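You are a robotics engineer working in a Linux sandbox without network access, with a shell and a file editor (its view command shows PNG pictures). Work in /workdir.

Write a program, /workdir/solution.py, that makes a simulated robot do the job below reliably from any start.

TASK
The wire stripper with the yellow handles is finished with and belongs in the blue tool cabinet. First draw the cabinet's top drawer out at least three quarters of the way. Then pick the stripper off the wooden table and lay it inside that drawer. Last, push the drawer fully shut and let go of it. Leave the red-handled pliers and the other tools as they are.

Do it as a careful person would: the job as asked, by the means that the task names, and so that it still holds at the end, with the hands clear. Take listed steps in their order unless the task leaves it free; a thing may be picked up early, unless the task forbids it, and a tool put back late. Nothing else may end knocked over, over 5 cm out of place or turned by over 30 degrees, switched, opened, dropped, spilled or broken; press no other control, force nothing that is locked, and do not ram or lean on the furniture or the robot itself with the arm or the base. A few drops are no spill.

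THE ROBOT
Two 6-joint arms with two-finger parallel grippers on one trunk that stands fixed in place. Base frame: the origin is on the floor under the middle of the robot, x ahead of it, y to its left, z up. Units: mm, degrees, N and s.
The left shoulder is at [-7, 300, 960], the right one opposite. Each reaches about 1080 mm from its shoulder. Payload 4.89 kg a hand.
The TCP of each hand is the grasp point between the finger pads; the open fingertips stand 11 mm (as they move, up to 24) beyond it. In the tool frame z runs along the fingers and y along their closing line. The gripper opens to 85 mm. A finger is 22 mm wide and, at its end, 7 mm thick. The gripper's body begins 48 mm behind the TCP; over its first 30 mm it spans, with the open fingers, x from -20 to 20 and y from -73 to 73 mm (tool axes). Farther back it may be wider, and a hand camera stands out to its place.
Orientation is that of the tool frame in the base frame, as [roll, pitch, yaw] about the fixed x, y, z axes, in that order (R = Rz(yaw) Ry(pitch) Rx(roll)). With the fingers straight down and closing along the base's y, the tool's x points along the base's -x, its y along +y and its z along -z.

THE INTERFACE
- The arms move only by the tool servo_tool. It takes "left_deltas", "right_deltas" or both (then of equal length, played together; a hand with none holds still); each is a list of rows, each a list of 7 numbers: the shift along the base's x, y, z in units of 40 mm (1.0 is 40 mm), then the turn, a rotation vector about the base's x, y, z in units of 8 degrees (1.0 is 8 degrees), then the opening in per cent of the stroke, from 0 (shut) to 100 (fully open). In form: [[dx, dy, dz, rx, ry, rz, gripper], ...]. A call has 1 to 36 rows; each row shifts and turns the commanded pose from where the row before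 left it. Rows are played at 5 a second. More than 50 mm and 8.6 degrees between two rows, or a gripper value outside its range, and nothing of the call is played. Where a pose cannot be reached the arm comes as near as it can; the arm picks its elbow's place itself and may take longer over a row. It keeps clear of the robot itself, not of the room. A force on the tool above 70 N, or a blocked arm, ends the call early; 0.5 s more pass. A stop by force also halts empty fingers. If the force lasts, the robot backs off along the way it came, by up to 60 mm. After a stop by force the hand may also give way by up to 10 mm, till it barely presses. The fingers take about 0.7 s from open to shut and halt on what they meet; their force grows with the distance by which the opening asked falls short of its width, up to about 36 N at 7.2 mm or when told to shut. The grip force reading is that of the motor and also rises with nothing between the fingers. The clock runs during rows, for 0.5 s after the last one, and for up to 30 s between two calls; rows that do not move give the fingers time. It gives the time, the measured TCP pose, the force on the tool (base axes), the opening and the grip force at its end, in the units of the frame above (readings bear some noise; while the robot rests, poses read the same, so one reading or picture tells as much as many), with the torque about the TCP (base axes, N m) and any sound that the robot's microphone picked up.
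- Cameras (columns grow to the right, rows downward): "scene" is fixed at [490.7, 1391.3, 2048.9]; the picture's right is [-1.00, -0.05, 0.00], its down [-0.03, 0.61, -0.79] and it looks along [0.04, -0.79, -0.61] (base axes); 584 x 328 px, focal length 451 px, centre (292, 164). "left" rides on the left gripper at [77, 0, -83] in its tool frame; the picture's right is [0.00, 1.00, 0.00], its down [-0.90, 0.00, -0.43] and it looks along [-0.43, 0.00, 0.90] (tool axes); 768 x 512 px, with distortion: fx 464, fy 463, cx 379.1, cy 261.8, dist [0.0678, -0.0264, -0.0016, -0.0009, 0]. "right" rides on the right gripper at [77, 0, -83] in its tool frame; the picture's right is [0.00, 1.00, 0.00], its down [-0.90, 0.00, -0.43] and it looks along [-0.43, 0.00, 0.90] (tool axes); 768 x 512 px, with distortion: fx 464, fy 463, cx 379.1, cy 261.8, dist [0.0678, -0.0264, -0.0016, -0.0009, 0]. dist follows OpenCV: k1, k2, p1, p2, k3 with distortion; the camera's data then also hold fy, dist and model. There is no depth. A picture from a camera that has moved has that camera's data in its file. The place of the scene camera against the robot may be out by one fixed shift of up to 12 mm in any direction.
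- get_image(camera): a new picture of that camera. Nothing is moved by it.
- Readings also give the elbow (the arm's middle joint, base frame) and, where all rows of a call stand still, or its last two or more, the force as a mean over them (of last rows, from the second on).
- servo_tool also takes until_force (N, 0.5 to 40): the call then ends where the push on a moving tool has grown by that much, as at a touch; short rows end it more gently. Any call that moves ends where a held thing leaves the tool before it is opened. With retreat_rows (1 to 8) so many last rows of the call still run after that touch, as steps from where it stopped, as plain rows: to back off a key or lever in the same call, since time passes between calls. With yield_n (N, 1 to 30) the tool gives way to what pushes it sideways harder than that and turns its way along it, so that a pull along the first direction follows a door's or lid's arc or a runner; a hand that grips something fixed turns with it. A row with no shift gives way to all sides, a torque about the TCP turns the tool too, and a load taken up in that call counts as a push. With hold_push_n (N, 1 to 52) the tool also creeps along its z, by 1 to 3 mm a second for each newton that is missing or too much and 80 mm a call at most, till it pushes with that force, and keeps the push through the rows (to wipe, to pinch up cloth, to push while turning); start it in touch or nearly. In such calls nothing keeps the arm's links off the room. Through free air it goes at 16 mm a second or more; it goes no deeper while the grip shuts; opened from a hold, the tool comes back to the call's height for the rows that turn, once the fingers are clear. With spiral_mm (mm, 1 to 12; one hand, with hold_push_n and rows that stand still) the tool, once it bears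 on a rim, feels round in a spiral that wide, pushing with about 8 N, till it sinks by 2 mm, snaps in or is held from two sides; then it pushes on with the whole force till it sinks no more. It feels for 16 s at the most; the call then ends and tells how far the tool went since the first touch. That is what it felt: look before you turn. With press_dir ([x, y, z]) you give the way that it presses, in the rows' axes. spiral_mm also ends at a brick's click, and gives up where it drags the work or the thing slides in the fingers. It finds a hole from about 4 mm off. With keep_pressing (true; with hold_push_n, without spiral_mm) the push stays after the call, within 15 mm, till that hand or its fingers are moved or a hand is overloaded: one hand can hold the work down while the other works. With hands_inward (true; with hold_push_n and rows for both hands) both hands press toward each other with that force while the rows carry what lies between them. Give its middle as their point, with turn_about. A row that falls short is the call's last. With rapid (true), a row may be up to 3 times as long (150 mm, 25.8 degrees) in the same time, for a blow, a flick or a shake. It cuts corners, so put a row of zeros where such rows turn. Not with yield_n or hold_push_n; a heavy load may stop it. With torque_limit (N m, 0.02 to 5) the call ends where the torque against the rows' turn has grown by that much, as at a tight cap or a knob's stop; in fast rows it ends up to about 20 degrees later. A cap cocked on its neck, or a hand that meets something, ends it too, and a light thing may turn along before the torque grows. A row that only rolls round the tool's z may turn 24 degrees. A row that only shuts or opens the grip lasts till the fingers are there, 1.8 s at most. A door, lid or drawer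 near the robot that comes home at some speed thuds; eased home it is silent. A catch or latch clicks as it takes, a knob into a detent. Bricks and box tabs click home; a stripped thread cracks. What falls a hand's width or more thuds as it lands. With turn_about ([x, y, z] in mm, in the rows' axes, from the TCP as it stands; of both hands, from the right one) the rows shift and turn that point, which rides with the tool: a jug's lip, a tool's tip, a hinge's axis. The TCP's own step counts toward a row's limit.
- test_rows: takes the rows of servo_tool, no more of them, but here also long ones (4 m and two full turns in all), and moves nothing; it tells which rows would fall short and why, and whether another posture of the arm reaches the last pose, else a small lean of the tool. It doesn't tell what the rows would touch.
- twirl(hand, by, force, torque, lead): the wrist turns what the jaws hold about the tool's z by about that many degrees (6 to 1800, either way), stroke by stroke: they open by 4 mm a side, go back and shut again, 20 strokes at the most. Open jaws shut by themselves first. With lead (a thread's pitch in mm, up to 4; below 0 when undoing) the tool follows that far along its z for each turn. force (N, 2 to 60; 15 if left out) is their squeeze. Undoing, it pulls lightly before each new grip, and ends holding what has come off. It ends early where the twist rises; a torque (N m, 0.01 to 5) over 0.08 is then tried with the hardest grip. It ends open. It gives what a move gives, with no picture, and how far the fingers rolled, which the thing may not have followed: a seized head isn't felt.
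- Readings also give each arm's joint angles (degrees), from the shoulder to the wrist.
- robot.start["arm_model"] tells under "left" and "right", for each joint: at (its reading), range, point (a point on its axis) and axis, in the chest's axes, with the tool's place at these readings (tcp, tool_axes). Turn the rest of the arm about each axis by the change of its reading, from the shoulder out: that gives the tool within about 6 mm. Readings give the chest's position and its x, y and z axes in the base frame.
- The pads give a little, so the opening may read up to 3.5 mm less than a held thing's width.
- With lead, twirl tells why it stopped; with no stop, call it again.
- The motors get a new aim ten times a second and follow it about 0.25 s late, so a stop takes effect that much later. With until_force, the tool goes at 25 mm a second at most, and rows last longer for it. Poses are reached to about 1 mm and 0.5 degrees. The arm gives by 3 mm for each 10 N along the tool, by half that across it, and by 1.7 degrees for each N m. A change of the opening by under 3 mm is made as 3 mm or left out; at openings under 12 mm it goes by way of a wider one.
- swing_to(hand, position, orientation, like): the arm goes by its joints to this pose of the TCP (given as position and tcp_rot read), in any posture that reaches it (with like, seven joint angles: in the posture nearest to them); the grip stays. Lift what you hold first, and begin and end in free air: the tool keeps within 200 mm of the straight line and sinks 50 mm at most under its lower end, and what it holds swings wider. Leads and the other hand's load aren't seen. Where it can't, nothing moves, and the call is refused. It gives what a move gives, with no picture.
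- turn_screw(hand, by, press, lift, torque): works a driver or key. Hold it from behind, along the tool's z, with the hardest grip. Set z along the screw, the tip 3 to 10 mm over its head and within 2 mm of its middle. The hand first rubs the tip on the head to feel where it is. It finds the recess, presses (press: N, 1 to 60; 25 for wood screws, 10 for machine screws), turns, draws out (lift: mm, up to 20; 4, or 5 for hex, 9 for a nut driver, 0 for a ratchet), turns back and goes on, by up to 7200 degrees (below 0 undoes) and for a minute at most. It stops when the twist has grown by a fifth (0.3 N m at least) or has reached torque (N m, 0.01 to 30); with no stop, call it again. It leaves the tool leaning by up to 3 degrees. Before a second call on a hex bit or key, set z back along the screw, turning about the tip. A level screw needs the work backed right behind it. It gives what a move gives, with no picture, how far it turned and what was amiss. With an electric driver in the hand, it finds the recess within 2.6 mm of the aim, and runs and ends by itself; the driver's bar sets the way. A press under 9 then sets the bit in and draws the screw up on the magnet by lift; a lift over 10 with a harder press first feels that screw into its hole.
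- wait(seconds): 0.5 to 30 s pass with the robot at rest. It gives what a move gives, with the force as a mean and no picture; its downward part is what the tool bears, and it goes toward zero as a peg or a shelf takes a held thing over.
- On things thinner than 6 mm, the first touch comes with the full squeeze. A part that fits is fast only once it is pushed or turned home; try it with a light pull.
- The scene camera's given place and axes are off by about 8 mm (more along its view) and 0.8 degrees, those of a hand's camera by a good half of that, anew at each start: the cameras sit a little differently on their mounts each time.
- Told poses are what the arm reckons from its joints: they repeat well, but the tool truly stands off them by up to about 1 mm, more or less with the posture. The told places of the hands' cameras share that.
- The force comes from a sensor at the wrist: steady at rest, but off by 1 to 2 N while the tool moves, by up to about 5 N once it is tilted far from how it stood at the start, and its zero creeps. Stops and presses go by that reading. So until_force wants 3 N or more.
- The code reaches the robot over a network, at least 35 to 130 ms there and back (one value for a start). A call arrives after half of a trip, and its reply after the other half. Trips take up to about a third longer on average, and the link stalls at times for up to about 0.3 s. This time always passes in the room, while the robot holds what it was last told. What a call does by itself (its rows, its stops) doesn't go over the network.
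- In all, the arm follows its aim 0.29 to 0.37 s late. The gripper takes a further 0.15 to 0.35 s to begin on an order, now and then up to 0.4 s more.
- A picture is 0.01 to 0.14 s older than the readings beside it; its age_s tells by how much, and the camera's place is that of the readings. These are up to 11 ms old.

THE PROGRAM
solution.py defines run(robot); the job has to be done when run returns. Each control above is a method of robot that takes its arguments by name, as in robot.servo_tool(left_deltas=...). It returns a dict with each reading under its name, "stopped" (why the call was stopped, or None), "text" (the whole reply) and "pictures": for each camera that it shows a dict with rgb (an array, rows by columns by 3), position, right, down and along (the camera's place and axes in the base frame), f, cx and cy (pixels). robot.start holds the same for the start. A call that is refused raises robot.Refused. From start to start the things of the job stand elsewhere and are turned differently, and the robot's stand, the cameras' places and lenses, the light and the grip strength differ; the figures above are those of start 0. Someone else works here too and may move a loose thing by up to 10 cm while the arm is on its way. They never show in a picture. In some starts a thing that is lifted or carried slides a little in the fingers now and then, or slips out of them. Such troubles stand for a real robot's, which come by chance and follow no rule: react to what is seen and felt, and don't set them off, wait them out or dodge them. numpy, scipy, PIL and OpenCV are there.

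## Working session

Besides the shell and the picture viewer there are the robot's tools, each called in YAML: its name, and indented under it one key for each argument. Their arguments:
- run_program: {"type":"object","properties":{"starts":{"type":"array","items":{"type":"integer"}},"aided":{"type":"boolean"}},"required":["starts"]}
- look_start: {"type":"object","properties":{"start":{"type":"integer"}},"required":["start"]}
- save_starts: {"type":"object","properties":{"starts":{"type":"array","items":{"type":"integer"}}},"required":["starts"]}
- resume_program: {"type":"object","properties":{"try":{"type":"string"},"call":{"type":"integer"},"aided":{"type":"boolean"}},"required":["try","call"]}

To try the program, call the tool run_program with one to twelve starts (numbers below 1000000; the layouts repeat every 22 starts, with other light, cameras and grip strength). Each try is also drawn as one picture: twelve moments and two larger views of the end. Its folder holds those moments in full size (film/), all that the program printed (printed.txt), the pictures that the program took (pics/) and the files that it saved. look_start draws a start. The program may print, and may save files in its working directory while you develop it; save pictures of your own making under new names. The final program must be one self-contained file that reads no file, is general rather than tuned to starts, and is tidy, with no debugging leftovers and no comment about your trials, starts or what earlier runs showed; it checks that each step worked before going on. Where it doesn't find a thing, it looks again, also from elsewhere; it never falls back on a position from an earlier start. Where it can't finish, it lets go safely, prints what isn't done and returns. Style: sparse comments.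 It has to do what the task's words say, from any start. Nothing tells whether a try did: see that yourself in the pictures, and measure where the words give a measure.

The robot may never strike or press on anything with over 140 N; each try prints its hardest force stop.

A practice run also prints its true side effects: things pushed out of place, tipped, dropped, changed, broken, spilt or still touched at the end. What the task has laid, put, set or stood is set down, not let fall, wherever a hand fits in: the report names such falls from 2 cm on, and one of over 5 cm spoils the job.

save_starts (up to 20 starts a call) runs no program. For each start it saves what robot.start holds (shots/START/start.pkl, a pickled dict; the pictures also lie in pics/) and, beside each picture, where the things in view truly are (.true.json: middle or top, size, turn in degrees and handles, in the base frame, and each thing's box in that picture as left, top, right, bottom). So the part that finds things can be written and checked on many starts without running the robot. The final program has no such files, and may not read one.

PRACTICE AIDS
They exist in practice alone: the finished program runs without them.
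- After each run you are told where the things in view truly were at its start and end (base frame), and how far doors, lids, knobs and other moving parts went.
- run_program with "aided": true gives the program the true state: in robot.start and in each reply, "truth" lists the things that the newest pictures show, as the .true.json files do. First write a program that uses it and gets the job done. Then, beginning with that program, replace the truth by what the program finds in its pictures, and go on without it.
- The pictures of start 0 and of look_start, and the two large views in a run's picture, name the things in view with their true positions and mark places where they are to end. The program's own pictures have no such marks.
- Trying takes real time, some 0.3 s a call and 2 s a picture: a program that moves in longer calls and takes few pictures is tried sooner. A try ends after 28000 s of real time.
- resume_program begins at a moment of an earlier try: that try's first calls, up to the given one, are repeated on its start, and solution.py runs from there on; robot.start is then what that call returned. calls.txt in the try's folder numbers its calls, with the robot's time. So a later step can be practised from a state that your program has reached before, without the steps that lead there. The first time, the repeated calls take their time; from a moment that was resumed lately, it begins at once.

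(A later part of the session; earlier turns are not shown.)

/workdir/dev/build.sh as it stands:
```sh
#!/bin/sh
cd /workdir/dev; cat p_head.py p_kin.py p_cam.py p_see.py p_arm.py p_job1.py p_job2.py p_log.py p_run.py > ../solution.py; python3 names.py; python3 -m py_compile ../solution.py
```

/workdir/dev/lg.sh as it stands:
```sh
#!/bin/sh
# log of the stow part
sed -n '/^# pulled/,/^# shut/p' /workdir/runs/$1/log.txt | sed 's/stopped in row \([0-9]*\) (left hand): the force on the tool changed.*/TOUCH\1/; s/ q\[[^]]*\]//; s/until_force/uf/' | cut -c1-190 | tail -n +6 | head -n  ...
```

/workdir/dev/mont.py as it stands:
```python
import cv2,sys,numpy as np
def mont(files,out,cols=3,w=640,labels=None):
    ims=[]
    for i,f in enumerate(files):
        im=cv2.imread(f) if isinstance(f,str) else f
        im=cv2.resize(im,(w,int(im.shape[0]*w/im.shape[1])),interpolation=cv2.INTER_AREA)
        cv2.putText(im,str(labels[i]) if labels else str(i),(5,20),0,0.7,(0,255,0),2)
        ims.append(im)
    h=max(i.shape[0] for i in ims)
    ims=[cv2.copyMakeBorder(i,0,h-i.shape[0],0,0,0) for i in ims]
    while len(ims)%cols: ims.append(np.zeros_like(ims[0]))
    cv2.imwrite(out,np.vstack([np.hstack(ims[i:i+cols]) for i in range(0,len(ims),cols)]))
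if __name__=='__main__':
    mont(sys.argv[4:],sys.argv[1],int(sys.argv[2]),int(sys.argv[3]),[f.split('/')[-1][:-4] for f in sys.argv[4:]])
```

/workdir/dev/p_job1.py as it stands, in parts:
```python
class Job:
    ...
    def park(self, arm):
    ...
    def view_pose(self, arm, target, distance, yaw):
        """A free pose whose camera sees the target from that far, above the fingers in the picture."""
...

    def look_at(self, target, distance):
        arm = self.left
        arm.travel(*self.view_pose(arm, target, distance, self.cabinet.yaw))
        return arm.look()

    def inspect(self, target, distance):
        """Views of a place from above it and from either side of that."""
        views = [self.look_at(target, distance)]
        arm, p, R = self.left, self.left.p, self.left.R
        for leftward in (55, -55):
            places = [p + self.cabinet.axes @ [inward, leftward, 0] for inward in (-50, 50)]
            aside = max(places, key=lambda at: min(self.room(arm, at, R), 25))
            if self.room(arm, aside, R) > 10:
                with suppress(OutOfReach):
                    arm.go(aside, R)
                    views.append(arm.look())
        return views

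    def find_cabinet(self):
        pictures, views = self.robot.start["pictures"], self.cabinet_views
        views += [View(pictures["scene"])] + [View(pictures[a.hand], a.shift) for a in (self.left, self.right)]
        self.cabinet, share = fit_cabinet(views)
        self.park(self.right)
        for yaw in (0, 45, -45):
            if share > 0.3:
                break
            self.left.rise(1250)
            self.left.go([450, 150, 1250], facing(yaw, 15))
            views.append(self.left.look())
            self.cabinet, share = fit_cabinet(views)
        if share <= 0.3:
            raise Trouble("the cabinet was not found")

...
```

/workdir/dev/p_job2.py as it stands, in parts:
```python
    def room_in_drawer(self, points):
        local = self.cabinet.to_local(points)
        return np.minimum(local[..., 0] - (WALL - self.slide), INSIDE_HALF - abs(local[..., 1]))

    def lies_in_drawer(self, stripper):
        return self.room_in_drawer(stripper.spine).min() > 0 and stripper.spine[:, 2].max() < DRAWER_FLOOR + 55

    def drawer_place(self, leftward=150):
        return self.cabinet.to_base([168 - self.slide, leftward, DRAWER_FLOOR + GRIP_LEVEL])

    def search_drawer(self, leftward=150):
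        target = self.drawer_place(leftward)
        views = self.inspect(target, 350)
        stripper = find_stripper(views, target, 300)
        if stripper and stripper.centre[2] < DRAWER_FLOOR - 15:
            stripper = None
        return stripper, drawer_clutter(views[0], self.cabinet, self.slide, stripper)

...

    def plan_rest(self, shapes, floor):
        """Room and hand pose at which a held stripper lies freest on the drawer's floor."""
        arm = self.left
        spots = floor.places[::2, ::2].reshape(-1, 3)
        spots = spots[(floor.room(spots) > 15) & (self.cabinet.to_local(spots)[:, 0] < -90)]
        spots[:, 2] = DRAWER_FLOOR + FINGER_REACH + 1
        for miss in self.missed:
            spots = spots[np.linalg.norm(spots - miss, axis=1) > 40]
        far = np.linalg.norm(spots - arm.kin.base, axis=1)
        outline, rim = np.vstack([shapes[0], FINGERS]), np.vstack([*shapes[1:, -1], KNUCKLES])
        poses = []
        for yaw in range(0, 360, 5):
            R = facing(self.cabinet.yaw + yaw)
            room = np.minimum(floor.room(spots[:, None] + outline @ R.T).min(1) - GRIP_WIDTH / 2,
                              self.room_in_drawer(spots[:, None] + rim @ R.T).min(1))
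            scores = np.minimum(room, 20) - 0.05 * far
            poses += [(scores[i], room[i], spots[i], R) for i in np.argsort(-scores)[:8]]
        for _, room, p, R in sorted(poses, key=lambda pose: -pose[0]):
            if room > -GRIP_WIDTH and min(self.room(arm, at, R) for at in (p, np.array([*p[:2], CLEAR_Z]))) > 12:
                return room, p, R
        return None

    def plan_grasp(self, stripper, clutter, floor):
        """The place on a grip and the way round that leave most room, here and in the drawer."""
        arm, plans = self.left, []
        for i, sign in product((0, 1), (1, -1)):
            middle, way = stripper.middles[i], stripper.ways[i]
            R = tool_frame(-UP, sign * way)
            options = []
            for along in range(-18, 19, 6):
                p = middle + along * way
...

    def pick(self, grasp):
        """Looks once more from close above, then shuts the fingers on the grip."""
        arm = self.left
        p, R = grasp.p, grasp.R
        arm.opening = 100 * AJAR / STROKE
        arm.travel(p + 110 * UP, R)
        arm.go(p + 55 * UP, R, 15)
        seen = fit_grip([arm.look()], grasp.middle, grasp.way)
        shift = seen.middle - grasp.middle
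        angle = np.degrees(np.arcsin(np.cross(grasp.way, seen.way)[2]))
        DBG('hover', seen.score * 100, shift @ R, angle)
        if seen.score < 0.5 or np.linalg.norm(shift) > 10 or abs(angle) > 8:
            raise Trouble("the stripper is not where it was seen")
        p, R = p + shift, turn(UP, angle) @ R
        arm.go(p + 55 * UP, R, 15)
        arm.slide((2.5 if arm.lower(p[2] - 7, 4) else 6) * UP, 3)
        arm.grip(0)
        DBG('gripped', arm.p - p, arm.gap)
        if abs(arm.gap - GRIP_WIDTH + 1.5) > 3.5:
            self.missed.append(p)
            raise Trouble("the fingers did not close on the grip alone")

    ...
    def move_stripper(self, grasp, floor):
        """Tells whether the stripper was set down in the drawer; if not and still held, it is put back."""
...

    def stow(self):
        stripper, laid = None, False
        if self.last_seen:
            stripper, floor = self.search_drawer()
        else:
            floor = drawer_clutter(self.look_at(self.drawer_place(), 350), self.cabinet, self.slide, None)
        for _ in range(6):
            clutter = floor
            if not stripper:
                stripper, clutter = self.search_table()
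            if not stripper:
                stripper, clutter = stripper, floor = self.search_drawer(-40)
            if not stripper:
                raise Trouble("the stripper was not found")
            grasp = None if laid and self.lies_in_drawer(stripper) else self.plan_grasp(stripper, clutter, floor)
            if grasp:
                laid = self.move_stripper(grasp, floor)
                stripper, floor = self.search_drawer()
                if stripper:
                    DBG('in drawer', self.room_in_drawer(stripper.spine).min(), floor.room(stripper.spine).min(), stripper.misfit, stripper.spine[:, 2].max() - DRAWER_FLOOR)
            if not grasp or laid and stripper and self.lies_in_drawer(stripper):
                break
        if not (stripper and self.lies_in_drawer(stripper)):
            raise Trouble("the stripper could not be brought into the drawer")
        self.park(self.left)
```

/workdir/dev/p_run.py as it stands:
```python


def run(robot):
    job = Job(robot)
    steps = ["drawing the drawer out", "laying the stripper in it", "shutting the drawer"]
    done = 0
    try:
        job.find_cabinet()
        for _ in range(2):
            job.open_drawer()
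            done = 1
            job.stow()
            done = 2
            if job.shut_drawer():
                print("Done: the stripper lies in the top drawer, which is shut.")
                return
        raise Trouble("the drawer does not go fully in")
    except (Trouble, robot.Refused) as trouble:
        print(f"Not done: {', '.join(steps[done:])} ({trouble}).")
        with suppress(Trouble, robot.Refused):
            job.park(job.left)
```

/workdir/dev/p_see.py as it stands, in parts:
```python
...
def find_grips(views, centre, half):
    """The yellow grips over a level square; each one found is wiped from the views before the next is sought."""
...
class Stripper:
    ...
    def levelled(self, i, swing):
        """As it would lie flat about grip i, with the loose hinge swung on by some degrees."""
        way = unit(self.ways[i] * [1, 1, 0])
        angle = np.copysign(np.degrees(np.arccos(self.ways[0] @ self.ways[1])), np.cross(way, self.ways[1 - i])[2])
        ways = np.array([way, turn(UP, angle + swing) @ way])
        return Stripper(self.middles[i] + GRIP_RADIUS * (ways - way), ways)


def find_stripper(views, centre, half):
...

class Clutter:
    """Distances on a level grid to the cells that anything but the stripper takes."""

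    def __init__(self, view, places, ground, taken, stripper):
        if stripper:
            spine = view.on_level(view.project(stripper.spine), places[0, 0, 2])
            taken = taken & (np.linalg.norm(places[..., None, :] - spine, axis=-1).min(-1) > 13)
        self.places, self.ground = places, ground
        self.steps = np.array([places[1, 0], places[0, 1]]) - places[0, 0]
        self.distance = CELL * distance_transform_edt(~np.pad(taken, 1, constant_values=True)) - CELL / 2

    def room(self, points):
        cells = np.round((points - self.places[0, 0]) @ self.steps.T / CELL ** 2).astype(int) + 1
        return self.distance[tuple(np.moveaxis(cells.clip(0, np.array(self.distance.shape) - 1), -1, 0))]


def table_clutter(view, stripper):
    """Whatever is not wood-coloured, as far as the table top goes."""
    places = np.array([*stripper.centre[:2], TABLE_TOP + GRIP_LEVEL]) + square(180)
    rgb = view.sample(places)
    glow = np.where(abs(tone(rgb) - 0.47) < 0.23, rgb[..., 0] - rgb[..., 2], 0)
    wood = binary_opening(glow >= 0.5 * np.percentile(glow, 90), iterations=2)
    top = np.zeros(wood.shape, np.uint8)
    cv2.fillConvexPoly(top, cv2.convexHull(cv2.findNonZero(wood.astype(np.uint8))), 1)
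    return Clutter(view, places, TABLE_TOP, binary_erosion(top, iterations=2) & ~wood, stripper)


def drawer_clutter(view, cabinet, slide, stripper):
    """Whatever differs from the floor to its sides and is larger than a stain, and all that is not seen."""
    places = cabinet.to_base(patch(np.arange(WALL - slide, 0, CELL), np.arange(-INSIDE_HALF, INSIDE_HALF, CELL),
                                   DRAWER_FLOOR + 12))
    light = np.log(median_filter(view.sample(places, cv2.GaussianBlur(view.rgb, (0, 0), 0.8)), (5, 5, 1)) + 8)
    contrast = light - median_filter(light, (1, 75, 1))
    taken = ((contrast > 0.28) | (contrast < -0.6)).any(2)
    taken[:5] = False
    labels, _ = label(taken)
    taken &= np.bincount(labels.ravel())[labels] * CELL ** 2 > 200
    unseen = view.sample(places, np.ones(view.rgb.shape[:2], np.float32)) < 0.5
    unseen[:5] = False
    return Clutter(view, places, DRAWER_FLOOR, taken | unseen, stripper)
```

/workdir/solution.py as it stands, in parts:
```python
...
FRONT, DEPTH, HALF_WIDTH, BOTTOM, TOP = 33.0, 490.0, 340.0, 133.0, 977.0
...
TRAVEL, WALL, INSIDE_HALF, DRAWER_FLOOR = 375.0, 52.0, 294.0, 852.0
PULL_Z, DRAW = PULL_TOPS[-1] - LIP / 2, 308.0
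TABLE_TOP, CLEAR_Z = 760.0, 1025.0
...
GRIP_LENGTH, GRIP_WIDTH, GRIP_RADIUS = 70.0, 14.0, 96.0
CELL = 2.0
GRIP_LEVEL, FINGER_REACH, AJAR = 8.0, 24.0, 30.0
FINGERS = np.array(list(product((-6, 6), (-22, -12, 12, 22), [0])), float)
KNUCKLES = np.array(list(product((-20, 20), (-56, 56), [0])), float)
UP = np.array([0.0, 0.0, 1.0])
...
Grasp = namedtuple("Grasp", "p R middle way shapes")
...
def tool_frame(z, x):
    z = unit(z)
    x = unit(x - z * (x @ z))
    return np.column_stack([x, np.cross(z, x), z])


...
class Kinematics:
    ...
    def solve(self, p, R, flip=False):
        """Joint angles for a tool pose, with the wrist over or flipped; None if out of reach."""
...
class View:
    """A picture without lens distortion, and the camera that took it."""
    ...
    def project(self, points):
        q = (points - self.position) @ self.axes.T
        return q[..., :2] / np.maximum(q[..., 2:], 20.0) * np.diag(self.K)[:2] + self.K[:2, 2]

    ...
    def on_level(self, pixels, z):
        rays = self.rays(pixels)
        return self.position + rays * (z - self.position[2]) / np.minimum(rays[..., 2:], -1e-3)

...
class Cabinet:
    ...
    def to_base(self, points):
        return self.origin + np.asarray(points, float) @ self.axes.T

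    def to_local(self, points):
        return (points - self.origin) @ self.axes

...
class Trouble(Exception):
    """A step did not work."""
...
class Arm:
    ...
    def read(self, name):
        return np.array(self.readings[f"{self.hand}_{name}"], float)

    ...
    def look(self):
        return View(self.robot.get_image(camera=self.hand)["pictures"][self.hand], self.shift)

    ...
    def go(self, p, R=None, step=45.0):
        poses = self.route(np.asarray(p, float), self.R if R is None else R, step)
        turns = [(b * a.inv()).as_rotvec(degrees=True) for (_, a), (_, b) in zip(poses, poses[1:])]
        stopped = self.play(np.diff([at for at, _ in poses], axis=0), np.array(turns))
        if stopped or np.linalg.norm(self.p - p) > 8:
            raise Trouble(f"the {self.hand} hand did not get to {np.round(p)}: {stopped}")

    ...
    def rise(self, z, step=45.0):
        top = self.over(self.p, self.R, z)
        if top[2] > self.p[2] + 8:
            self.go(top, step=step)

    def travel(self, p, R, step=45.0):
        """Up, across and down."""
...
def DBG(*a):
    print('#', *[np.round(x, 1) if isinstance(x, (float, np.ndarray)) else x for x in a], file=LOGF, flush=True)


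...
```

View /workdir/dev/m.png

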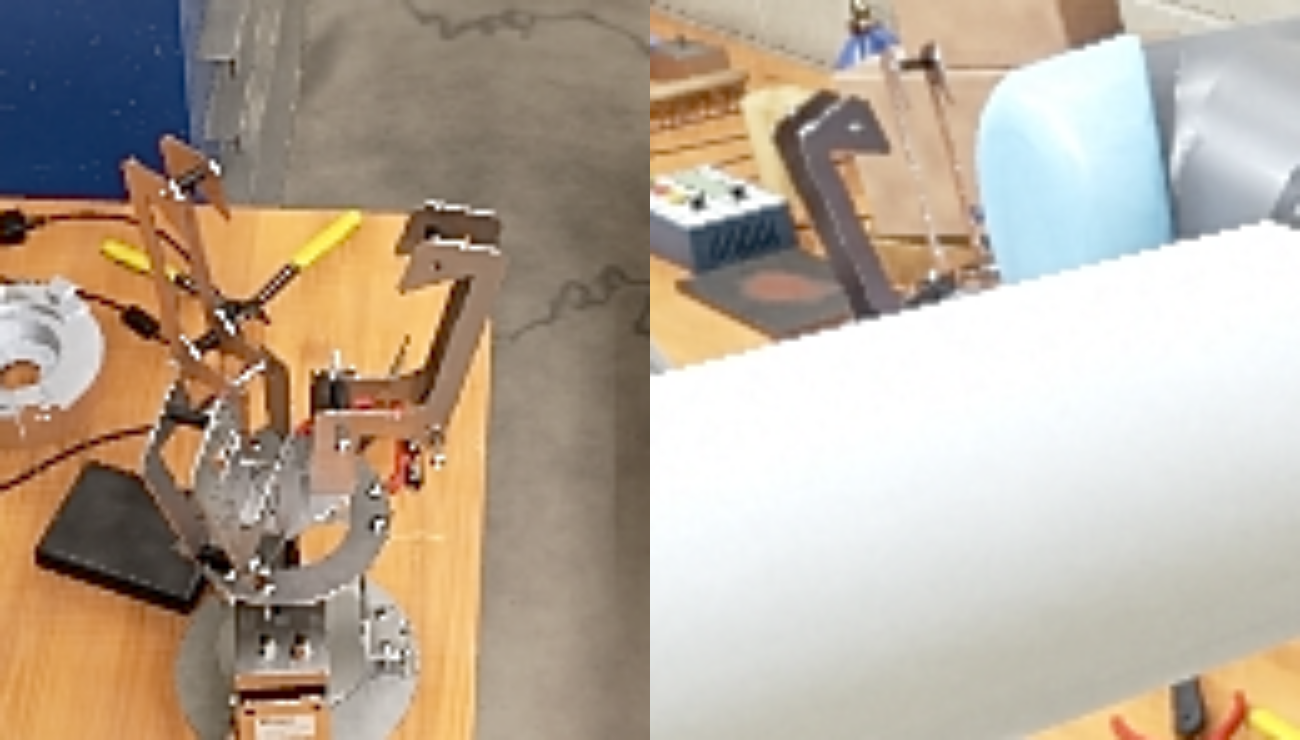

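```bash
cd /workdir/dev; python3 - <<'EOF'
def sub(f,*pairs):
    s=open(f).read()
    for a,b in pairs:
        assert s.count(a)==1,(f,a,s.count(a))
        s=s.replace(a,b)
    open(f,'w').write(s)
def cut(f,a,b,new):
    s=open(f).read(); i=s.index(a); j=s.index(b,i) if b else len(s)
    open(f,'w').write(s[:i]+new+s[j:])
open('ed.py','w').write('''def sub(f,*pairs):
    s=open(f).read()
    for a,b in pairs:
        assert s.count(a)==1,(f,a,s.count(a))
        s=s.replace(a,b)
    open(f,'w').write(s)
def cut(f,a,b,new):
    s=open(f).read(); i=s.index(a); j=s.index(b,i) if b else len(s)
    open(f,'w').write(s[:i]+new+s[j:])
''')
cut('p_see.py','class Clutter','def table_clutter','''class Surface:
    """A level grid that tells where there is ground, and how far it is to anything but the stripper."""

    def __init__(self, view, places, level, ground, taken, stripper):
        if stripper:
            spine = view.on_level(view.project(stripper.spine), places[0, 0, 2])
            taken = taken & (np.linalg.norm(places[..., None, :] - spine, axis=-1).min(-1) > 13)
        self.places, self.level, self.ground = places, level, np.pad(ground, 1)
        self.steps = np.array([places[1, 0], places[0, 1]]) - places[0, 0]
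        self.distance = CELL * distance_transform_edt(~np.pad(taken, 1, constant_values=True)) - CELL / 2

    def cells(self, points):
        cells = np.round((points - self.places[0, 0]) @ self.steps.T / CELL ** 2).astype(int) + 1
        return tuple(np.moveaxis(cells.clip(0, np.array(self.distance.shape) - 1), -1, 0))

    def room(self, points):
        return self.distance[self.cells(points)]

    def bears(self, points):
        return self.ground[self.cells(points)]


''')
sub('p_see.py',('def table_clutter','def map_table'),('def drawer_clutter','def map_drawer'),
 ('Clutter(view, places, TABLE_TOP, binary_erosion','Surface(view, places, TABLE_TOP, top > 0, binary_erosion'),
 ('Clutter(view, places, DRAWER_FLOOR, taken','Surface(view, places, DRAWER_FLOOR, ~unseen, taken'),
 ('"""Whatever is not wood-coloured, as far as the table top goes."""','"""Whatever is not wood-coloured is in the way, as far as the table top goes."""'),
 ('"""Whatever differs from the floor to its sides and is larger than a stain, and all that is not seen."""','"""Whatever differs from the floor to its sides and is larger than a stain is in the way, as is all unseen."""'))
cut('p_job1.py','    def look_at','    def find_cabinet','''    def look_at(self, target, distance):
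        arm = self.left
        pose = self.view_pose(arm, target, distance, self.cabinet.yaw)
        arm.rise(CLEAR_Z)
        arm.opening = 100.0
        arm.travel(*pose)
        return arm.look()

    def inspect(self, target, distance):
        """Views of a place from above it and from two points beside that."""
        views = [self.look_at(target, distance)]
        arm, p, R = self.left, self.left.p, self.left.R
        for offsets in ([(-55, -50), (55, -50), (-55, 50), (55, 50)], [(0, -105), (-30, -105), (0, 105)]):
            places = (p + self.cabinet.axes @ [*offset, 0] for offset in offsets)
            aside = next((at for at in places if self.room(arm, at, R) > 10), None)
            if aside is not None:
                with suppress(OutOfReach):
                    arm.go(aside, R)
                    views.append(arm.look())
        return views

''')
cut('p_job2.py','    def drawer_place','    def plan_rest','''    def search_drawer(self, leftward):
        target = self.cabinet.to_base([168 - self.slide, leftward, DRAWER_FLOOR + GRIP_LEVEL])
        views = self.inspect(target, 350)
        stripper = find_stripper(views, target, 300)
        if stripper and stripper.centre[2] < DRAWER_FLOOR - 15:
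            stripper = None
        return stripper, map_drawer(views[0], self.cabinet, self.slide, stripper)

    def table_places(self):
        """Where to look: where the stripper last lay, where the room's camera sees a grip, then beside the cabinet."""
        yield from self.last_seen[-1:]
        beside = [self.cabinet.to_base([inward, HALF_WIDTH + 200, TABLE_TOP + GRIP_LEVEL]) for inward in (0, -200, 200)]
        scene = View(self.robot.get_image(camera="scene")["pictures"]["scene"])
        for grip in find_grips([scene], beside[0], 350)[:2]:
            if self.cabinet.to_local(grip.middle)[1] > HALF_WIDTH:
                yield grip.middle
        yield from beside

    def search_table(self):
        for target in self.table_places():
            with suppress(OutOfReach):
                view = self.look_at(target, 560)
                stripper = find_stripper([view], target, 400)
                centres = [stripper.centre] if stripper else [grip.middle for grip in find_grips([view], target, 250)]
                for centre in centres[:2]:
                    views = self.inspect(centre, 380)
                    stripper = find_stripper(views, centre, 260)
                    if stripper:
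                        self.last_seen.append(np.array([*stripper.centre[:2], target[2]]))
                        return stripper, map_table(views[0], stripper)
        return None, None

''')
cut('p_job2.py','    def plan_grasp','    def pick','''    def choose_spot(self, stripper, i, R, surface):
        """Score and TCP place of the freest spot along one grip, or None."""
        spots = []
        for along in range(-18, 19, 6):
            p = stripper.middles[i] + along * stripper.ways[i]
            p[2] = max(p[2] - 9, surface.level + 1) + FINGER_REACH
            fingers = p + FINGERS @ R.T
            to_other_arm = np.linalg.norm((fingers[:, None] - stripper.arms[1 - i])[..., :2], axis=2).min()
            room = min(surface.room(fingers).min(), to_other_arm - GRIP_WIDTH / 2)
            between_walls = surface.level == DRAWER_FLOOR and p[2] < PULL_Z
            if between_walls and self.room_in_drawer(p + KNUCKLES @ R.T).min() < -4:
                continue
            if min(self.room(self.left, p + up * UP, R) for up in (0, 150)) > 5:
                tried = sum(np.linalg.norm(p - miss) < 10 for miss in self.missed)
                spots.append((3 * min(room, 9) + 8 * surface.bears(fingers).mean() - 0.15 * along - 15 * tried, p))
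        return max(spots, key=lambda spot: spot[0], default=None)

    def plan_grasp(self, stripper, surface, floor):
        """The grip and the way round that leave most room, here and in the drawer."""
        kin, plans = self.left.kin, []
        for i, sign in product((0, 1), (1, -1)):
            middle, way = stripper.middles[i], stripper.ways[i]
            R = tool_frame(-UP, sign * way)
            spot = abs(way[2]) < 0.8 and self.choose_spot(stripper, i, R, surface)
            if not spot:
                continue
            score, p = spot
            shapes = (np.array([stripper.levelled(i, swing).spine for swing in (0, -12, 12)]) - p) @ R
            rest = self.plan_rest(shapes, floor)
            DBG('option', i, sign, score, rest and float(rest[0]), self.cabinet.to_local(p))
            if rest:
                roll = abs(kin.solve(p, R)[5] - kin.solve(*rest[1:])[5])
                over_table = max(self.cabinet.to_local(p)[1] - HALF_WIDTH - 250, 0)
                raised = max(middle[2] - stripper.middles[1 - i, 2] - 8, 0)
                plans.append((score + min(rest[0], 12) - 0.02 * roll - 0.3 * over_table - raised,
                              Grasp(p, R, middle, way, shapes)))
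        return max(plans, key=lambda plan: plan[0])[1] if plans else None

''')
cut('p_job2.py','    def stow',None,'''    def stow(self):
        """Picks the stripper up where it lies, until it has been set down in the drawer and is seen there."""
        laid = False
        for tries_left in range(6, -1, -1):
            stripper, floor = stripper, surface = self.search_drawer(150)
            if not stripper:
                stripper, surface = self.search_table()
            if not stripper:
                stripper, floor = stripper, surface = self.search_drawer(-40)
            if not stripper:
                raise Trouble("the stripper was not found")
            inside = self.lies_in_drawer(stripper)
            DBG('found', inside, self.room_in_drawer(stripper.spine).min(), surface.room(stripper.spine).min(), stripper.misfit, stripper.spine[:, 2].max() - surface.level)
            grasp = tries_left and not (inside and laid) and self.plan_grasp(stripper, surface, floor)
            if not grasp:
                break
            laid = self.move_stripper(grasp, floor)
        if not inside:
            raise Trouble("the stripper could not be brought into the drawer")
        self.park(self.left)
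''')
EOF
./build.sh; cp p_run.py p_run.good
cat > p_test.py <<'EOF'


DROP = {}
_lay = Job.lay
def lay(self, grasp, floor):
    if DROP.get('done'):
        return _lay(self, grasp, floor)
    DROP['done'] = True
    arm = self.left
    rng = np.random.default_rng(int(abs(self.robot.start['left_position'][0]) * 10))
    _, p, R = self.plan_rest(grasp.shapes, floor)
    start = arm.p
    arm.go(arm.p + 40 * UP, step=8)
    mode = rng.integers(3)
    if mode == 0:
        arm.rise(rng.uniform(860, 1025), 20)
    else:
        arm.rise(CLEAR_Z, 20)
        at = np.array([*p[:2], CLEAR_Z]) + (rng.uniform(0, 0.25) * (start - p) * [1, 1, 0] if mode == 1 else 0)
        arm.travel(at, arm.R, 30)
        if mode == 2:
            arm.travel(at, R, 15)
    print('test release', mode, np.round(self.cabinet.to_local(arm.p)))
    arm.grip(AJAR)
    raise Trouble('test release')
Job.lay = lay
EOF
cat p_test.py >> ../solution.py
```

```text
undefined set() unused set()
long [992, 1004, 1005]
```

run_program:
  starts: [2,8,17,21,5,0]

```text
start 2: the program ran to its end; ended at 240 s after 94 calls; force stops 0; side effects: none; picture: runs/017_start2/film.png
truly, at the start (base frame, mm): top tool cabinet drawer middle [934.0, 482.0, 872.0], slid to 0.0 (shut 0.0, open 375.0); wire stripper middle [376.0, 701.0, 766.0], turned -68.0 degrees; short claw finger middle [181.0, 916.0, 1074.0], turned to 0.0 degrees (shut 26.0, open -9.0); pliers handle middle [238.0, 750.0, 764.0], turned to 34.0 degrees (shut 0.0, open 48.0); stripper handle middle [430.0, 785.0, 766.0], turned to 90.0 degrees (shut 7.0, open 105.0); long-nose pliers middle [214.0, 730.0, 765.0], turned 126.0 degrees; plug tail middle [373.0, 814.0, 766.0]; barrel plug middle [341.0, 814.0, 764.0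], turned -12.0 degrees; ferrite bead middle [403.0, 820.0, 768.0], turned 7.0 degrees
truly, at the end (base frame, mm): top tool cabinet drawer middle [934.0, 482.0, 872.0], slid to -0.0 (shut 0.0, open 375.0); wire stripper middle [830.0, 538.0, 858.0], turned 12.0 degrees
truly, parts that move: top tool cabinet drawer slides from 0 (shut) to 375 (open) mm: 0 at the start, 0 to 305.1 on the way, -0 at the end; short claw finger turns from 26 (shut) to -9 (open) degrees: 0 at the start, 0 to 0 on the way, 0 at the end; pliers handle turns from 0 (shut) to 48 (open) degrees: 34 at the start, 34 to 34 on the way, 34 at the end; stripper handle turns from 7 (shut) to 105 (open) degrees: 90 at the start, 85.3 to 90.8 on the way, 85.8 at the end; second tool cabinet drawer slides from 0 (shut) to 375 (open) mm: 0 at the start, 0 to 0 on the way, 0 at the end; third tool cabinet drawer slides from 0 (shut) to 375 (open) mm: 0 at the start, 0 to 0 on the way, 0 at the end; fourth tool cabinet drawer slides from 0 (shut) to 375 (open) mm: 0 at the start, 0 to 0 on the way, 0 at the end; claw hub slides from -16 (shut) to 5 (open) mm: -0 at the start, -0 to -0 on the way, -0 at the end
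test release 1 [-146.  172. 1024.]
Setback: test release.
Done: the stripper lies in the top drawer, which is shut.

start 8: the program ran to its end; ended at 224 s after 89 calls; force stops 0; side effects: stripper was dropped, not set down; wire stripper was let fall 15 cm into its place; picture: runs/017_start8/film.png
truly, at the start (base frame, mm): top tool cabinet drawer middle [1001.0, -320.0, 872.0], slid to 0.0 (shut 0.0, open 375.0); wire stripper middle [711.0, 204.0, 766.0], turned -36.0 degrees
truly, at the end (base frame, mm): top tool cabinet drawer middle [1001.0, -320.0, 872.0], slid to -0.0 (shut 0.0, open 375.0); wire stripper middle [938.0, -104.0, 858.0], turned -96.0 degrees
truly, parts that move: top tool cabinet drawer slides from 0 (shut) to 375 (open) mm: 0 at the start, 0 to 307.2 on the way, -0 at the end; second tool cabinet drawer slides from 0 (shut) to 375 (open) mm: 0 at the start, 0 to 0 on the way, 0 at the end; third tool cabinet drawer slides from 0 (shut) to 375 (open) mm: 0 at the start, 0 to 0 on the way, 0 at the end; fourth tool cabinet drawer slides from 0 (shut) to 375 (open) mm: 0 at the start, 0 to 0 on the way, 0 at the end; short claw finger turns from 26 (shut) to -9 (open) degrees: 0 at the start, 0 to 0 on the way, 0 at the end; stripper handle turns from 7 (shut) to 105 (open) degrees: 90 at the start, 86.6 to 91 on the way, 86.6 at the end; claw hub slides from -16 (shut) to 5 (open) mm: -0 at the start, -0 to -0 on the way, -0 at the end; pliers handle turns from 0 (shut) to 48 (open) degrees: 34 at the start, 34 to 34 on the way, 34 at the end
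test release 2 [-191.  170. 1025.]
Setback: test release.
Setback: the fingers did not close on the grip alone.
Done: the stripper lies in the top drawer, which is shut.

start 17: the program ran to its end; ended at 232 s after 95 calls; force stops 0; side effects: stripper was dropped, not set down; wire stripper was let fall 12 cm into its place; picture: runs/017_start17/film.png
truly, at the start (base frame, mm): top tool cabinet drawer middle [901.0, -320.0, 872.0], slid to 0.0 (shut 0.0, open 375.0); wire stripper middle [665.0, 199.0, 766.0], turned 4.0 degrees; stripper handle middle [602.0, 276.0, 766.0], turned to 90.0 degrees (shut 7.0, open 105.0); pliers handle middle [599.0, 362.0, 764.0], turned to 34.0 degrees (shut 0.0, open 48.0); long-nose pliers middle [567.0, 365.0, 765.0], turned 81.0 degrees; plug tail middle [739.0, 312.0, 766.0]; ferrite bead middle [765.0, 295.0, 768.0], turned -38.0 degrees; barrel plug middle [717.0, 334.0, 764.0], turned -57.0 degrees
truly, at the end (base frame, mm): top tool cabinet drawer middle [901.0, -320.0, 872.0], slid to -0.0 (shut 0.0, open 375.0); wire stripper middle [872.0, -212.0, 858.0], turned -24.0 degrees
truly, parts that move: top tool cabinet drawer slides from 0 (shut) to 375 (open) mm: 0 at the start, 0 to 306.5 on the way, -0 at the end; stripper handle turns from 7 (shut) to 105 (open) degrees: 90 at the start, 86.1 to 90 on the way, 86.1 at the end; pliers handle turns from 0 (shut) to 48 (open) degrees: 34 at the start, 34 to 34 on the way, 34 at the end; second tool cabinet drawer slides from 0 (shut) to 375 (open) mm: 0 at the start, 0 to 0 on the way, 0 at the end; third tool cabinet drawer slides from 0 (shut) to 375 (open) mm: 0 at the start, 0 to 0 on the way, 0 at the end; fourth tool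 cabinet drawer slides from 0 (shut) to 375 (open) mm: 0 at the start, 0 to 0 on the way, 0 at the end; claw hub slides from -16 (shut) to 5 (open) mm: -0 at the start, -0 to -0 on the way, -0 at the end; thumb screw turns from -900 (shut) to 540 (open) degrees: 0 at the start, 0 to 0 on the way, 0 at the end
test release 2 [-147.   98. 1025.]
Setback: test release.
Done: the stripper lies in the top drawer, which is shut.

start 21: the program ran to its end; ended at 161 s after 75 calls; force stops 0; side effects: stripper was dropped, not set down; wire stripper was let fall 13 cm into its place; picture: runs/017_start21/film.png
truly, at the start (base frame, mm): top tool cabinet drawer middle [901.0, -370.0, 872.0], slid to 0.0 (shut 0.0, open 375.0); wire stripper middle [668.0, 171.0, 768.0], turned 61.0 degrees
truly, at the end (base frame, mm): top tool cabinet drawer middle [594.0, -370.0, 872.0], slid to 306.9 (shut 0.0, open 375.0); wire stripper middle [664.0, -144.0, 878.0], turned 63.0 degrees; top tool cabinet drawer inside top [684.0, -370.0, 852.0], turned -90.0 degrees
truly, parts that move: top tool cabinet drawer slides from 0 (shut) to 375 (open) mm: 0 at the start, 0 to 306.9 on the way, 306.9 at the end; second tool cabinet drawer slides from 0 (shut) to 375 (open) mm: 0 at the start, 0 to 0 on the way, 0 at the end; stripper handle turns from 7 (shut) to 105 (open) degrees: 90.1 at the start, 88.4 to 90.7 on the way, 88.4 at the end; third tool cabinet drawer slides from 0 (shut) to 375 (open) mm: 0 at the start, 0 to 0 on the way, 0 at the end; fourth tool cabinet drawer slides from 0 (shut) to 375 (open) mm: 0 at the start, 0 to 0 on the way, 0 at the end; short claw finger turns from 26 (shut) to -9 (open) degrees: 0 at the start, 0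 to 0 on the way, 0 at the end; claw hub slides from -16 (shut) to 5 (open) mm: -0 at the start, -0 to -0 on the way, -0 at the end; pliers handle turns from 0 (shut) to 48 (open) degrees: 34 at the start, 34 to 34 on the way, 34 at the end
test release 1 [-170.  208. 1025.]
Setback: test release.
Not done: laying the stripper in it, shutting the drawer (the stripper was not found).

start 5: the program ran to its end; ended at 256 s after 106 calls; force stops 0; side effects: wire stripper was let fall 3 cm into its place; picture: runs/017_start5/film.png
truly, at the start (base frame, mm): top tool cabinet drawer middle [934.0, 482.0, 872.0], slid to 0.0 (shut 0.0, open 375.0); wire stripper middle [350.0, 689.0, 766.0], turned -36.0 degrees; adapter plug middle [544.0, 832.0, 769.0], turned -25.0 degrees; ferrite bead middle [403.0, 817.0, 768.0], turned 8.0 degrees; stripper handle middle [346.0, 791.0, 771.0], turned to 93.4 degrees (shut 7.0, open 105.0)
truly, at the end (base frame, mm): top tool cabinet drawer middle [934.0, 482.0, 872.0], slid to 0.0 (shut 0.0, open 375.0); wire stripper middle [849.0, 558.0, 858.0], turned 17.0 degrees
truly, parts that move: top tool cabinet drawer slides from 0 (shut) to 375 (open) mm: 0 at the start, 0 to 305.6 on the way, 0 at the end; stripper handle turns from 7 (shut) to 105 (open) degrees: 93.4 at the start, 82.9 to 98.6 on the way, 84.6 at the end; second tool cabinet drawer slides from 0 (shut) to 375 (open) mm: 0 at the start, 0 to 0 on the way, 0 at the end; third tool cabinet drawer slides from 0 (shut) to 375 (open) mm: 0 at the start, 0 to 0 on the way, 0 at the end; fourth tool cabinet drawer slides from 0 (shut) to 375 (open) mm: 0 at the start, 0 to 0 on the way, 0 at the end; short claw finger turns from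 26 (shut) to -9 (open) degrees: 0 at the start, 0 to 0 on the way, 0 at the end; medium claw finger turns from 26 (shut) to -9 (open) degrees: 0 at the start, 0 to 0 on the way, 0 at the end; claw hub slides from -16 (shut) to 5 (open) mm: -0 at the start, -0 to -0 on the way, -0 at the end
test release 1 [-149.  209. 1025.]
Setback: test release.
Done: the stripper lies in the top drawer, which is shut.

start 0: the program ran to its end; ended at 255 s after 102 calls; force stops 0; side effects: none; picture: runs/017_start0/film.png
truly, at the start (base frame, mm): top tool cabinet drawer middle [901.0, -320.0, 872.0], slid to 0.0 (shut 0.0, open 375.0); wire stripper middle [661.0, 237.0, 766.0], turned -123.0 degrees
truly, at the end (base frame, mm): top tool cabinet drawer middle [901.0, -320.0, 872.0], slid to -0.0 (shut 0.0, open 375.0); wire stripper middle [877.0, -223.0, 858.0], turned -15.0 degrees; medium claw finger middle [538.0, 563.0, 1069.0], turned to 0.0 degrees (shut 26.0, open -9.0); short claw finger middle [676.0, 520.0, 1074.0], turned to 0.0 degrees (shut 26.0, open -9.0); long claw finger middle [646.0, 667.0, 1062.0], turned to 0.0 degrees (shut 26.0, open -9.0); claw hub middle [618.0, 576.0, 956.0], slid to -0.0 (shut -16.0, open 5.0)
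truly, parts that move: top tool cabinet drawer slides from 0 (shut) to 375 (open) mm: 0 at the start, 0 to 307.5 on the way, -0 at the end; medium claw finger turns from 26 (shut) to -9 (open) degrees: 0 at the start, 0 to 0 on the way, 0 at the end; short claw finger turns from 26 (shut) to -9 (open) degrees: 0 at the start, 0 to 0 on the way, 0 at the end; long claw finger turns from 26 (shut) to -9 (open) degrees: 0 at the start, 0 to 0 on the way, 0 at the end; claw hub slides from -16 (shut) to 5 (open) mm: -0 at the start, -0 to -0 on the way, -0 at the end; second tool cabinet drawer slides from 0 (shut) to 375 (open) mm: 0 at the start, 0 to 0 on the way, 0 at the end; stripper handle turns from 7 (shut) to 105 (open) degrees: 90 at the start, 81.9 to 90 on the way, 81.9 at the end; third tool cabinet drawer slides from 0 (shut) to 375 (open) mm: 0 at the start, 0 to 0 on the way, 0 at the end
test release 0 [-93. 538. 999.]
Setback: test release.
Done: the stripper lies in the top drawer, which is shut.
```

```bash
cd /workdir/dev; for s in 8 17 21 5; do echo == $s; grep "^#" ../runs/017_start$s/log.txt | sed -n '/gripped/,$p' | awk '!/fit/ || $3>45' | cut -c1-100 | head -32; ls ../runs/017_start$s/pics | grep left.png | tr '\n' ' ' | sed 's/_left.png//g'; echo; done
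```

```text
== 8
# gripped [-0.1 -0.1  1. ] 14.3
# fit 98.4 [ 642.3 -170.5  861.4] [  0.7 100.   -0. ]
# fit 94.4 [737.6 -64.9 860. ] [99. 14. -0.]
# fit 73.4 [ 796.7 -188.5  880. ] [-66.   24.7  71. ]
# found True 28.3 12.4 4.1 9.4
# option 0 1 37.7 8.0 [-194.4  167.6  877. ]
# option 0 -1 37.7 8.0 [-194.4  167.6  877. ]
# hover 98.8 [ 1.6 -0.2  0. ] -0.2
# gripped [ 0.3 -0.6 11.8] 0.0
# fit 97.6 [ 622.5 -145.1  860.9] [19.8 98.   0. ]
# fit 92.7 [736.  -61.3 860.2] [99.8 -5.7 -0.1]
# fit 71.8 [ 807.5 -186.6  869.4] [-63.9  34.2  68.9]
# found True 5.7 5.0 5.0 8.9
# shut -0.7
000 005 029 031 033 037 041 043 046 051 071 073 075 080 092 094 097 
== 17
# gripped [-0.1 -0.4  0.4] 14.4
# fit 98.3 [ 551.8 -109.8  860.2] [30.4 95.3  0. ]
# fit 97.6 [ 610.2 -237.5  860.2] [-91.7  39.9  -0.1]
# fit 67.7 [ 691.5 -186.3  891.5] [-50.5  35.7  78.6]
# found True 19.7 21.0 2.2 8.2
# option 0 1 37.7 16.4 [-190.7  198.4  877. ]
# option 0 -1 37.7 16.4 [-190.7  198.4  877. ]
# option 1 1 37.7 12.0 [-143.5   95.   877. ]
# option 1 -1 37.7 12.0 [-143.5   95.   877. ]
# hover 97.5 [-3.5  1.1  0. ] -0.6
# gripped [ 0.1 -0.4  0.4] 14.4
# down [0.2 0.2 0.3] [-150.6  102.   877. ] 14.4
# fit 97.7 [ 605.1 -233.   860.1] [-86.8  49.7  -0.1]
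# fit 98.4 [ 560.2 -100.   860.3] [39.9 91.7  0. ]
# fit 67.1 [ 688.  -185.9  896.1] [-51.3  35.2  78.3]
# found True 20.2 17.9 2.8 8.3
# shut -2.0
000 006 029 031 033 036 040 042 044 049 068 070 072 077 098 100 102 
== 21
# gripped [-0.6 -0.9  1.3] 14.0
# fit 92.5 [ 550.2 -157.2  867.2] [-96.6  25.4  -5.3]
# fit 80.4 [ 683.6 -116.7  861.9] [ 62.7  59.1 -50.8]
# fit 48.4 [ 718.2 -235.2  854.3] [-65.1  26.1  71.3]
# fit 89.9 [ 731.8 -184.8  768. ] [41.  91.2  0. ]
# fit 87.9 [ 562.4 -228.1  768. ] [-89.2  45.2   0. ]
# fit 90.9 [ 705.9 -184.5  768. ] [46.2 88.7  0. ]
# fit 87.1 [ 580.7 -225.8  768. ] [-90.4  42.8   0. ]
# fit 90.4 [ 752.3 -183.5  768. ] [36.1 93.2  0. ]
000 005 029 031 033 037 041 043 046 051 069 071 073 077 080 082 085 088 090 093 
== 5
# gripped [ 0.4 -0.1  1.2] 14.0
# fit 65.3 [525.2 526.1 923.1] [ 9.1 99.6  0. ]
# fit 86.9 [588.4 403.8 867.1] [-76.4  64.5  -0. ]
# fit 72.9 [690.6 431.2 885.9] [ 13.5  59.2 -79.5]
# fit 81.1 [643.7 483.5 768. ] [15.7 98.8  0. ]
# fit 84.2 [467.3 730.7 768. ] [ 5.2 99.9  0. ]
# fit 85.6 [547.1 527.9 768. ] [-69.3  72.1   0. ]
# fit 49.5 [599.3 501.9 768. ] [86.9 49.4  0. ]
# fit 72.6 [596.5 481.4 768. ] [10.  99.5  0. ]
# fit 70.8 [600.2 511.9 768. ] [13.5 99.1  0. ]
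# fit 96.8 [525.3 529.2 919.9] [ 9.2 99.6 -0. ]
# fit 86.8 [590.3 399.  872.7] [-79.7  40.2  45.1]
# fit 63.4 [698.4 437.3 875.8] [-81.1  -0.1  58.5]
# fit 55.5 [632.  383.2 888.2] [-64.8  27.8  70.9]
# found False -49.7 5.3 6.1 167.9
# option 0 1 7.7 12.0 [-104.5  314.3  934.9]
# option 0 -1 7.7 12.0 [-104.5  314.3  934.9]
# option 1 1 25.2 9.1 [-133.3  177.5  882.3]
# option 1 -1 25.2 11.0 [-133.3  177.5  882.3]
# hover 89.4 [-2.  -0.5  0. ] -0.9
# gripped [-0.1  0.1 -3.7] 14.0
# down [-0.3  0.2  0.8] [-98.3  90.  877. ] 14.0
# fit 97.5 [670.2 352.7 862.9] [98.1 19.2  0. ]
# fit 95.7 [553.2 417.6 894.5] [-27.6  95.1  13.8]
# fit 54.1 [632.8 377.1 889.5] [-14.7  74.6 -64.9]
# fit 64.6 [699.7 436.3 874.9] [-66.8 -26.9  69.4]
# found True 42.1 15.1 20.4 46.4
# shut -0.7
000 006 028 031 033 036 040 042 045 050 068 070 072 075 078 082 084 086 091 112 114 116 
```

```bash
cd /workdir/dev; python3 mont.py m.png 3 600 ../runs/017_start8/pics/{071,080,092}_left.png ../runs/017_start21/pics/{069,071,073}_left.png  ../runs/017_start5/pics/{068,082,112}_left.png; ./lg.sh 017_start8 | grep -A12 "hover 98.8" | cut -c1-150;  ./lg.sh 017_start17 | grep -A22 "hover 97.5" | cut -c1-150
```

```text
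# hover 98.8 [ 1.6 -0.2  0. ] -0.2
t149.6 l [641.9, -154.6, 932.0] [179.9, 0.3, -90.8] F[0.2, 0.2, 0.5] g29.7  
t152.8 l [642.8, -154.8, 886.7] [179.9, 0.3, -90.8] F[0.3, -0.7, -0.3] g29.7 {'uf': 4} 
t154.2 l [643.0, -154.8, 885.8] [179.9, 0.3, -90.8] F[0.2, -0.4, 1.1] g29.7 {'uf': 4} TOUCH4
t155.6 l [642.9, -154.7, 888.7] [179.9, 0.2, -90.8] F[0.4, 0.6, 0.1] g29.7  
t157.8 l [642.8, -154.6, 888.8] [179.9, -0.3, -90.8] F[-0.2, 0.4, 0.3] g0.0  
# gripped [ 0.3 -0.6 11.8] 0.0
t159.7 l [642.8, -154.6, 888.8] [179.9, -0.3, -90.8] F[-0.1, 0.7, 0.3] g30.0  
t161.9 l [642.7, -154.5, 938.2] [179.9, -0.3, -90.8] F[0.5, 0.1, -0.2] g30.0  
t163.7 l [642.7, -154.7, 1025.2] [-179.8, 0.0, -90.8] F[1.0, 0.1, 0.1] g30.0  
t167.4 l [622.8, -169.8, 1099.1] [179.8, 9.8, 179.9] F[2.0, 0.1, 0.6] g85.1  
t169.3 l [567.9, -219.6, 1099.3] [179.9, 9.9, -180.0] F[0.5, -0.3, 0.1] g85.1  
t171.7 l [622.2, -64.0, 1099.5] [-180.0, 9.8, 180.0] F[0.4, 0.0, 0.0] g85.1  
# hover 97.5 [-3.5  1.1  0. ] -0.6
t138.7 l [590.3, -230.1, 932.8] [-179.9, -0.2, -24.3] F[-1.1, -0.3, 0.2] g30.0  
t141.7 l [589.9, -230.1, 885.4] [-179.9, -0.2, -24.3] F[-1.0, 0.0, 0.1] g30.0 {'uf': 4} 
t144.5 l [590.4, -230.4, 875.6] [-179.9, -0.2, -24.3] F[-0.4, 0.2, 0.6] g30.0 {'uf': 4} TOUCH11
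t145.8 l [590.1, -230.3, 877.4] [-179.9, -0.2, -24.3] F[-0.9, 0.0, -0.3] g30.0  
t147.8 l [590.1, -230.3, 877.4] [-179.9, -0.2, -24.3] F[-0.6, -0.1, -0.6] g14.4  
# gripped [ 0.1 -0.4  0.4] 14.4
t150.4 l [590.1, -230.0, 917.9] [-179.7, 0.2, -24.3] F[-0.9, 0.1, -1.2] g14.4  
t152.7 l [590.3, -230.0, 1025.3] [-179.8, 0.0, -24.3] F[-1.0, 0.3, -1.2] g14.4  
t153.8 l [586.4, -223.2, 1024.7] [-179.8, 0.0, -24.3] F[-0.1, 0.6, -1.7] g14.4  
t155.4 l [586.3, -223.5, 1024.4] [-180.0, -0.1, -30.0] F[-1.0, 0.8, -1.0] g14.4  
t157.3 l [587.1, -223.0, 972.3] [-180.0, -0.1, -30.0] F[-0.5, 0.1, -1.3] g14.4  
t162.3 l [587.0, -223.6, 884.4] [-180.0, -0.1, -30.0] F[-0.6, 0.5, -0.7] g14.4 {'uf': 8} 
t165.0 l [586.8, -223.1, 877.3] [-180.0, -0.2, -30.0] F[-0.8, 0.4, 0.0] g14.4 {'uf': 8} TOUCH10
# down [0.2 0.2 0.3] [-150.6  102.   877. ] 14.4
t166.8 l [586.8, -223.1, 877.3] [-180.0, -0.2, -30.0] F[-0.3, 0.1, -0.7] g30.4  
t168.9 l [586.4, -222.9, 927.2] [-180.0, -0.2, -30.0] F[-0.7, 0.7, -0.8] g30.4  
t170.6 l [586.5, -222.9, 1024.8] [-180.0, -0.2, -30.0] F[-0.6, 0.2, -0.3] g30.4  
t177.4 l [566.6, -175.3, 1110.2] [179.9, 0.3, -179.6] F[-1.0, 0.3, 0.3] g85.2  
t179.2 l [511.0, -225.0, 1109.9] [179.8, 0.3, -179.7] F[-0.5, 0.8, -0.7] g85.2  
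t181.3 l [566.5, -70.5, 1110.6] [-180.0, 0.3, -179.7] F[-0.5, 0.9, -0.2] g85.2  
# fit 97.7 [ 605.1 -233.   860.1] [-86.8  49.7  -0.1]
# fit 98.4 [ 560.2 -100.   860.3] [39.9 91.7  0. ]
```

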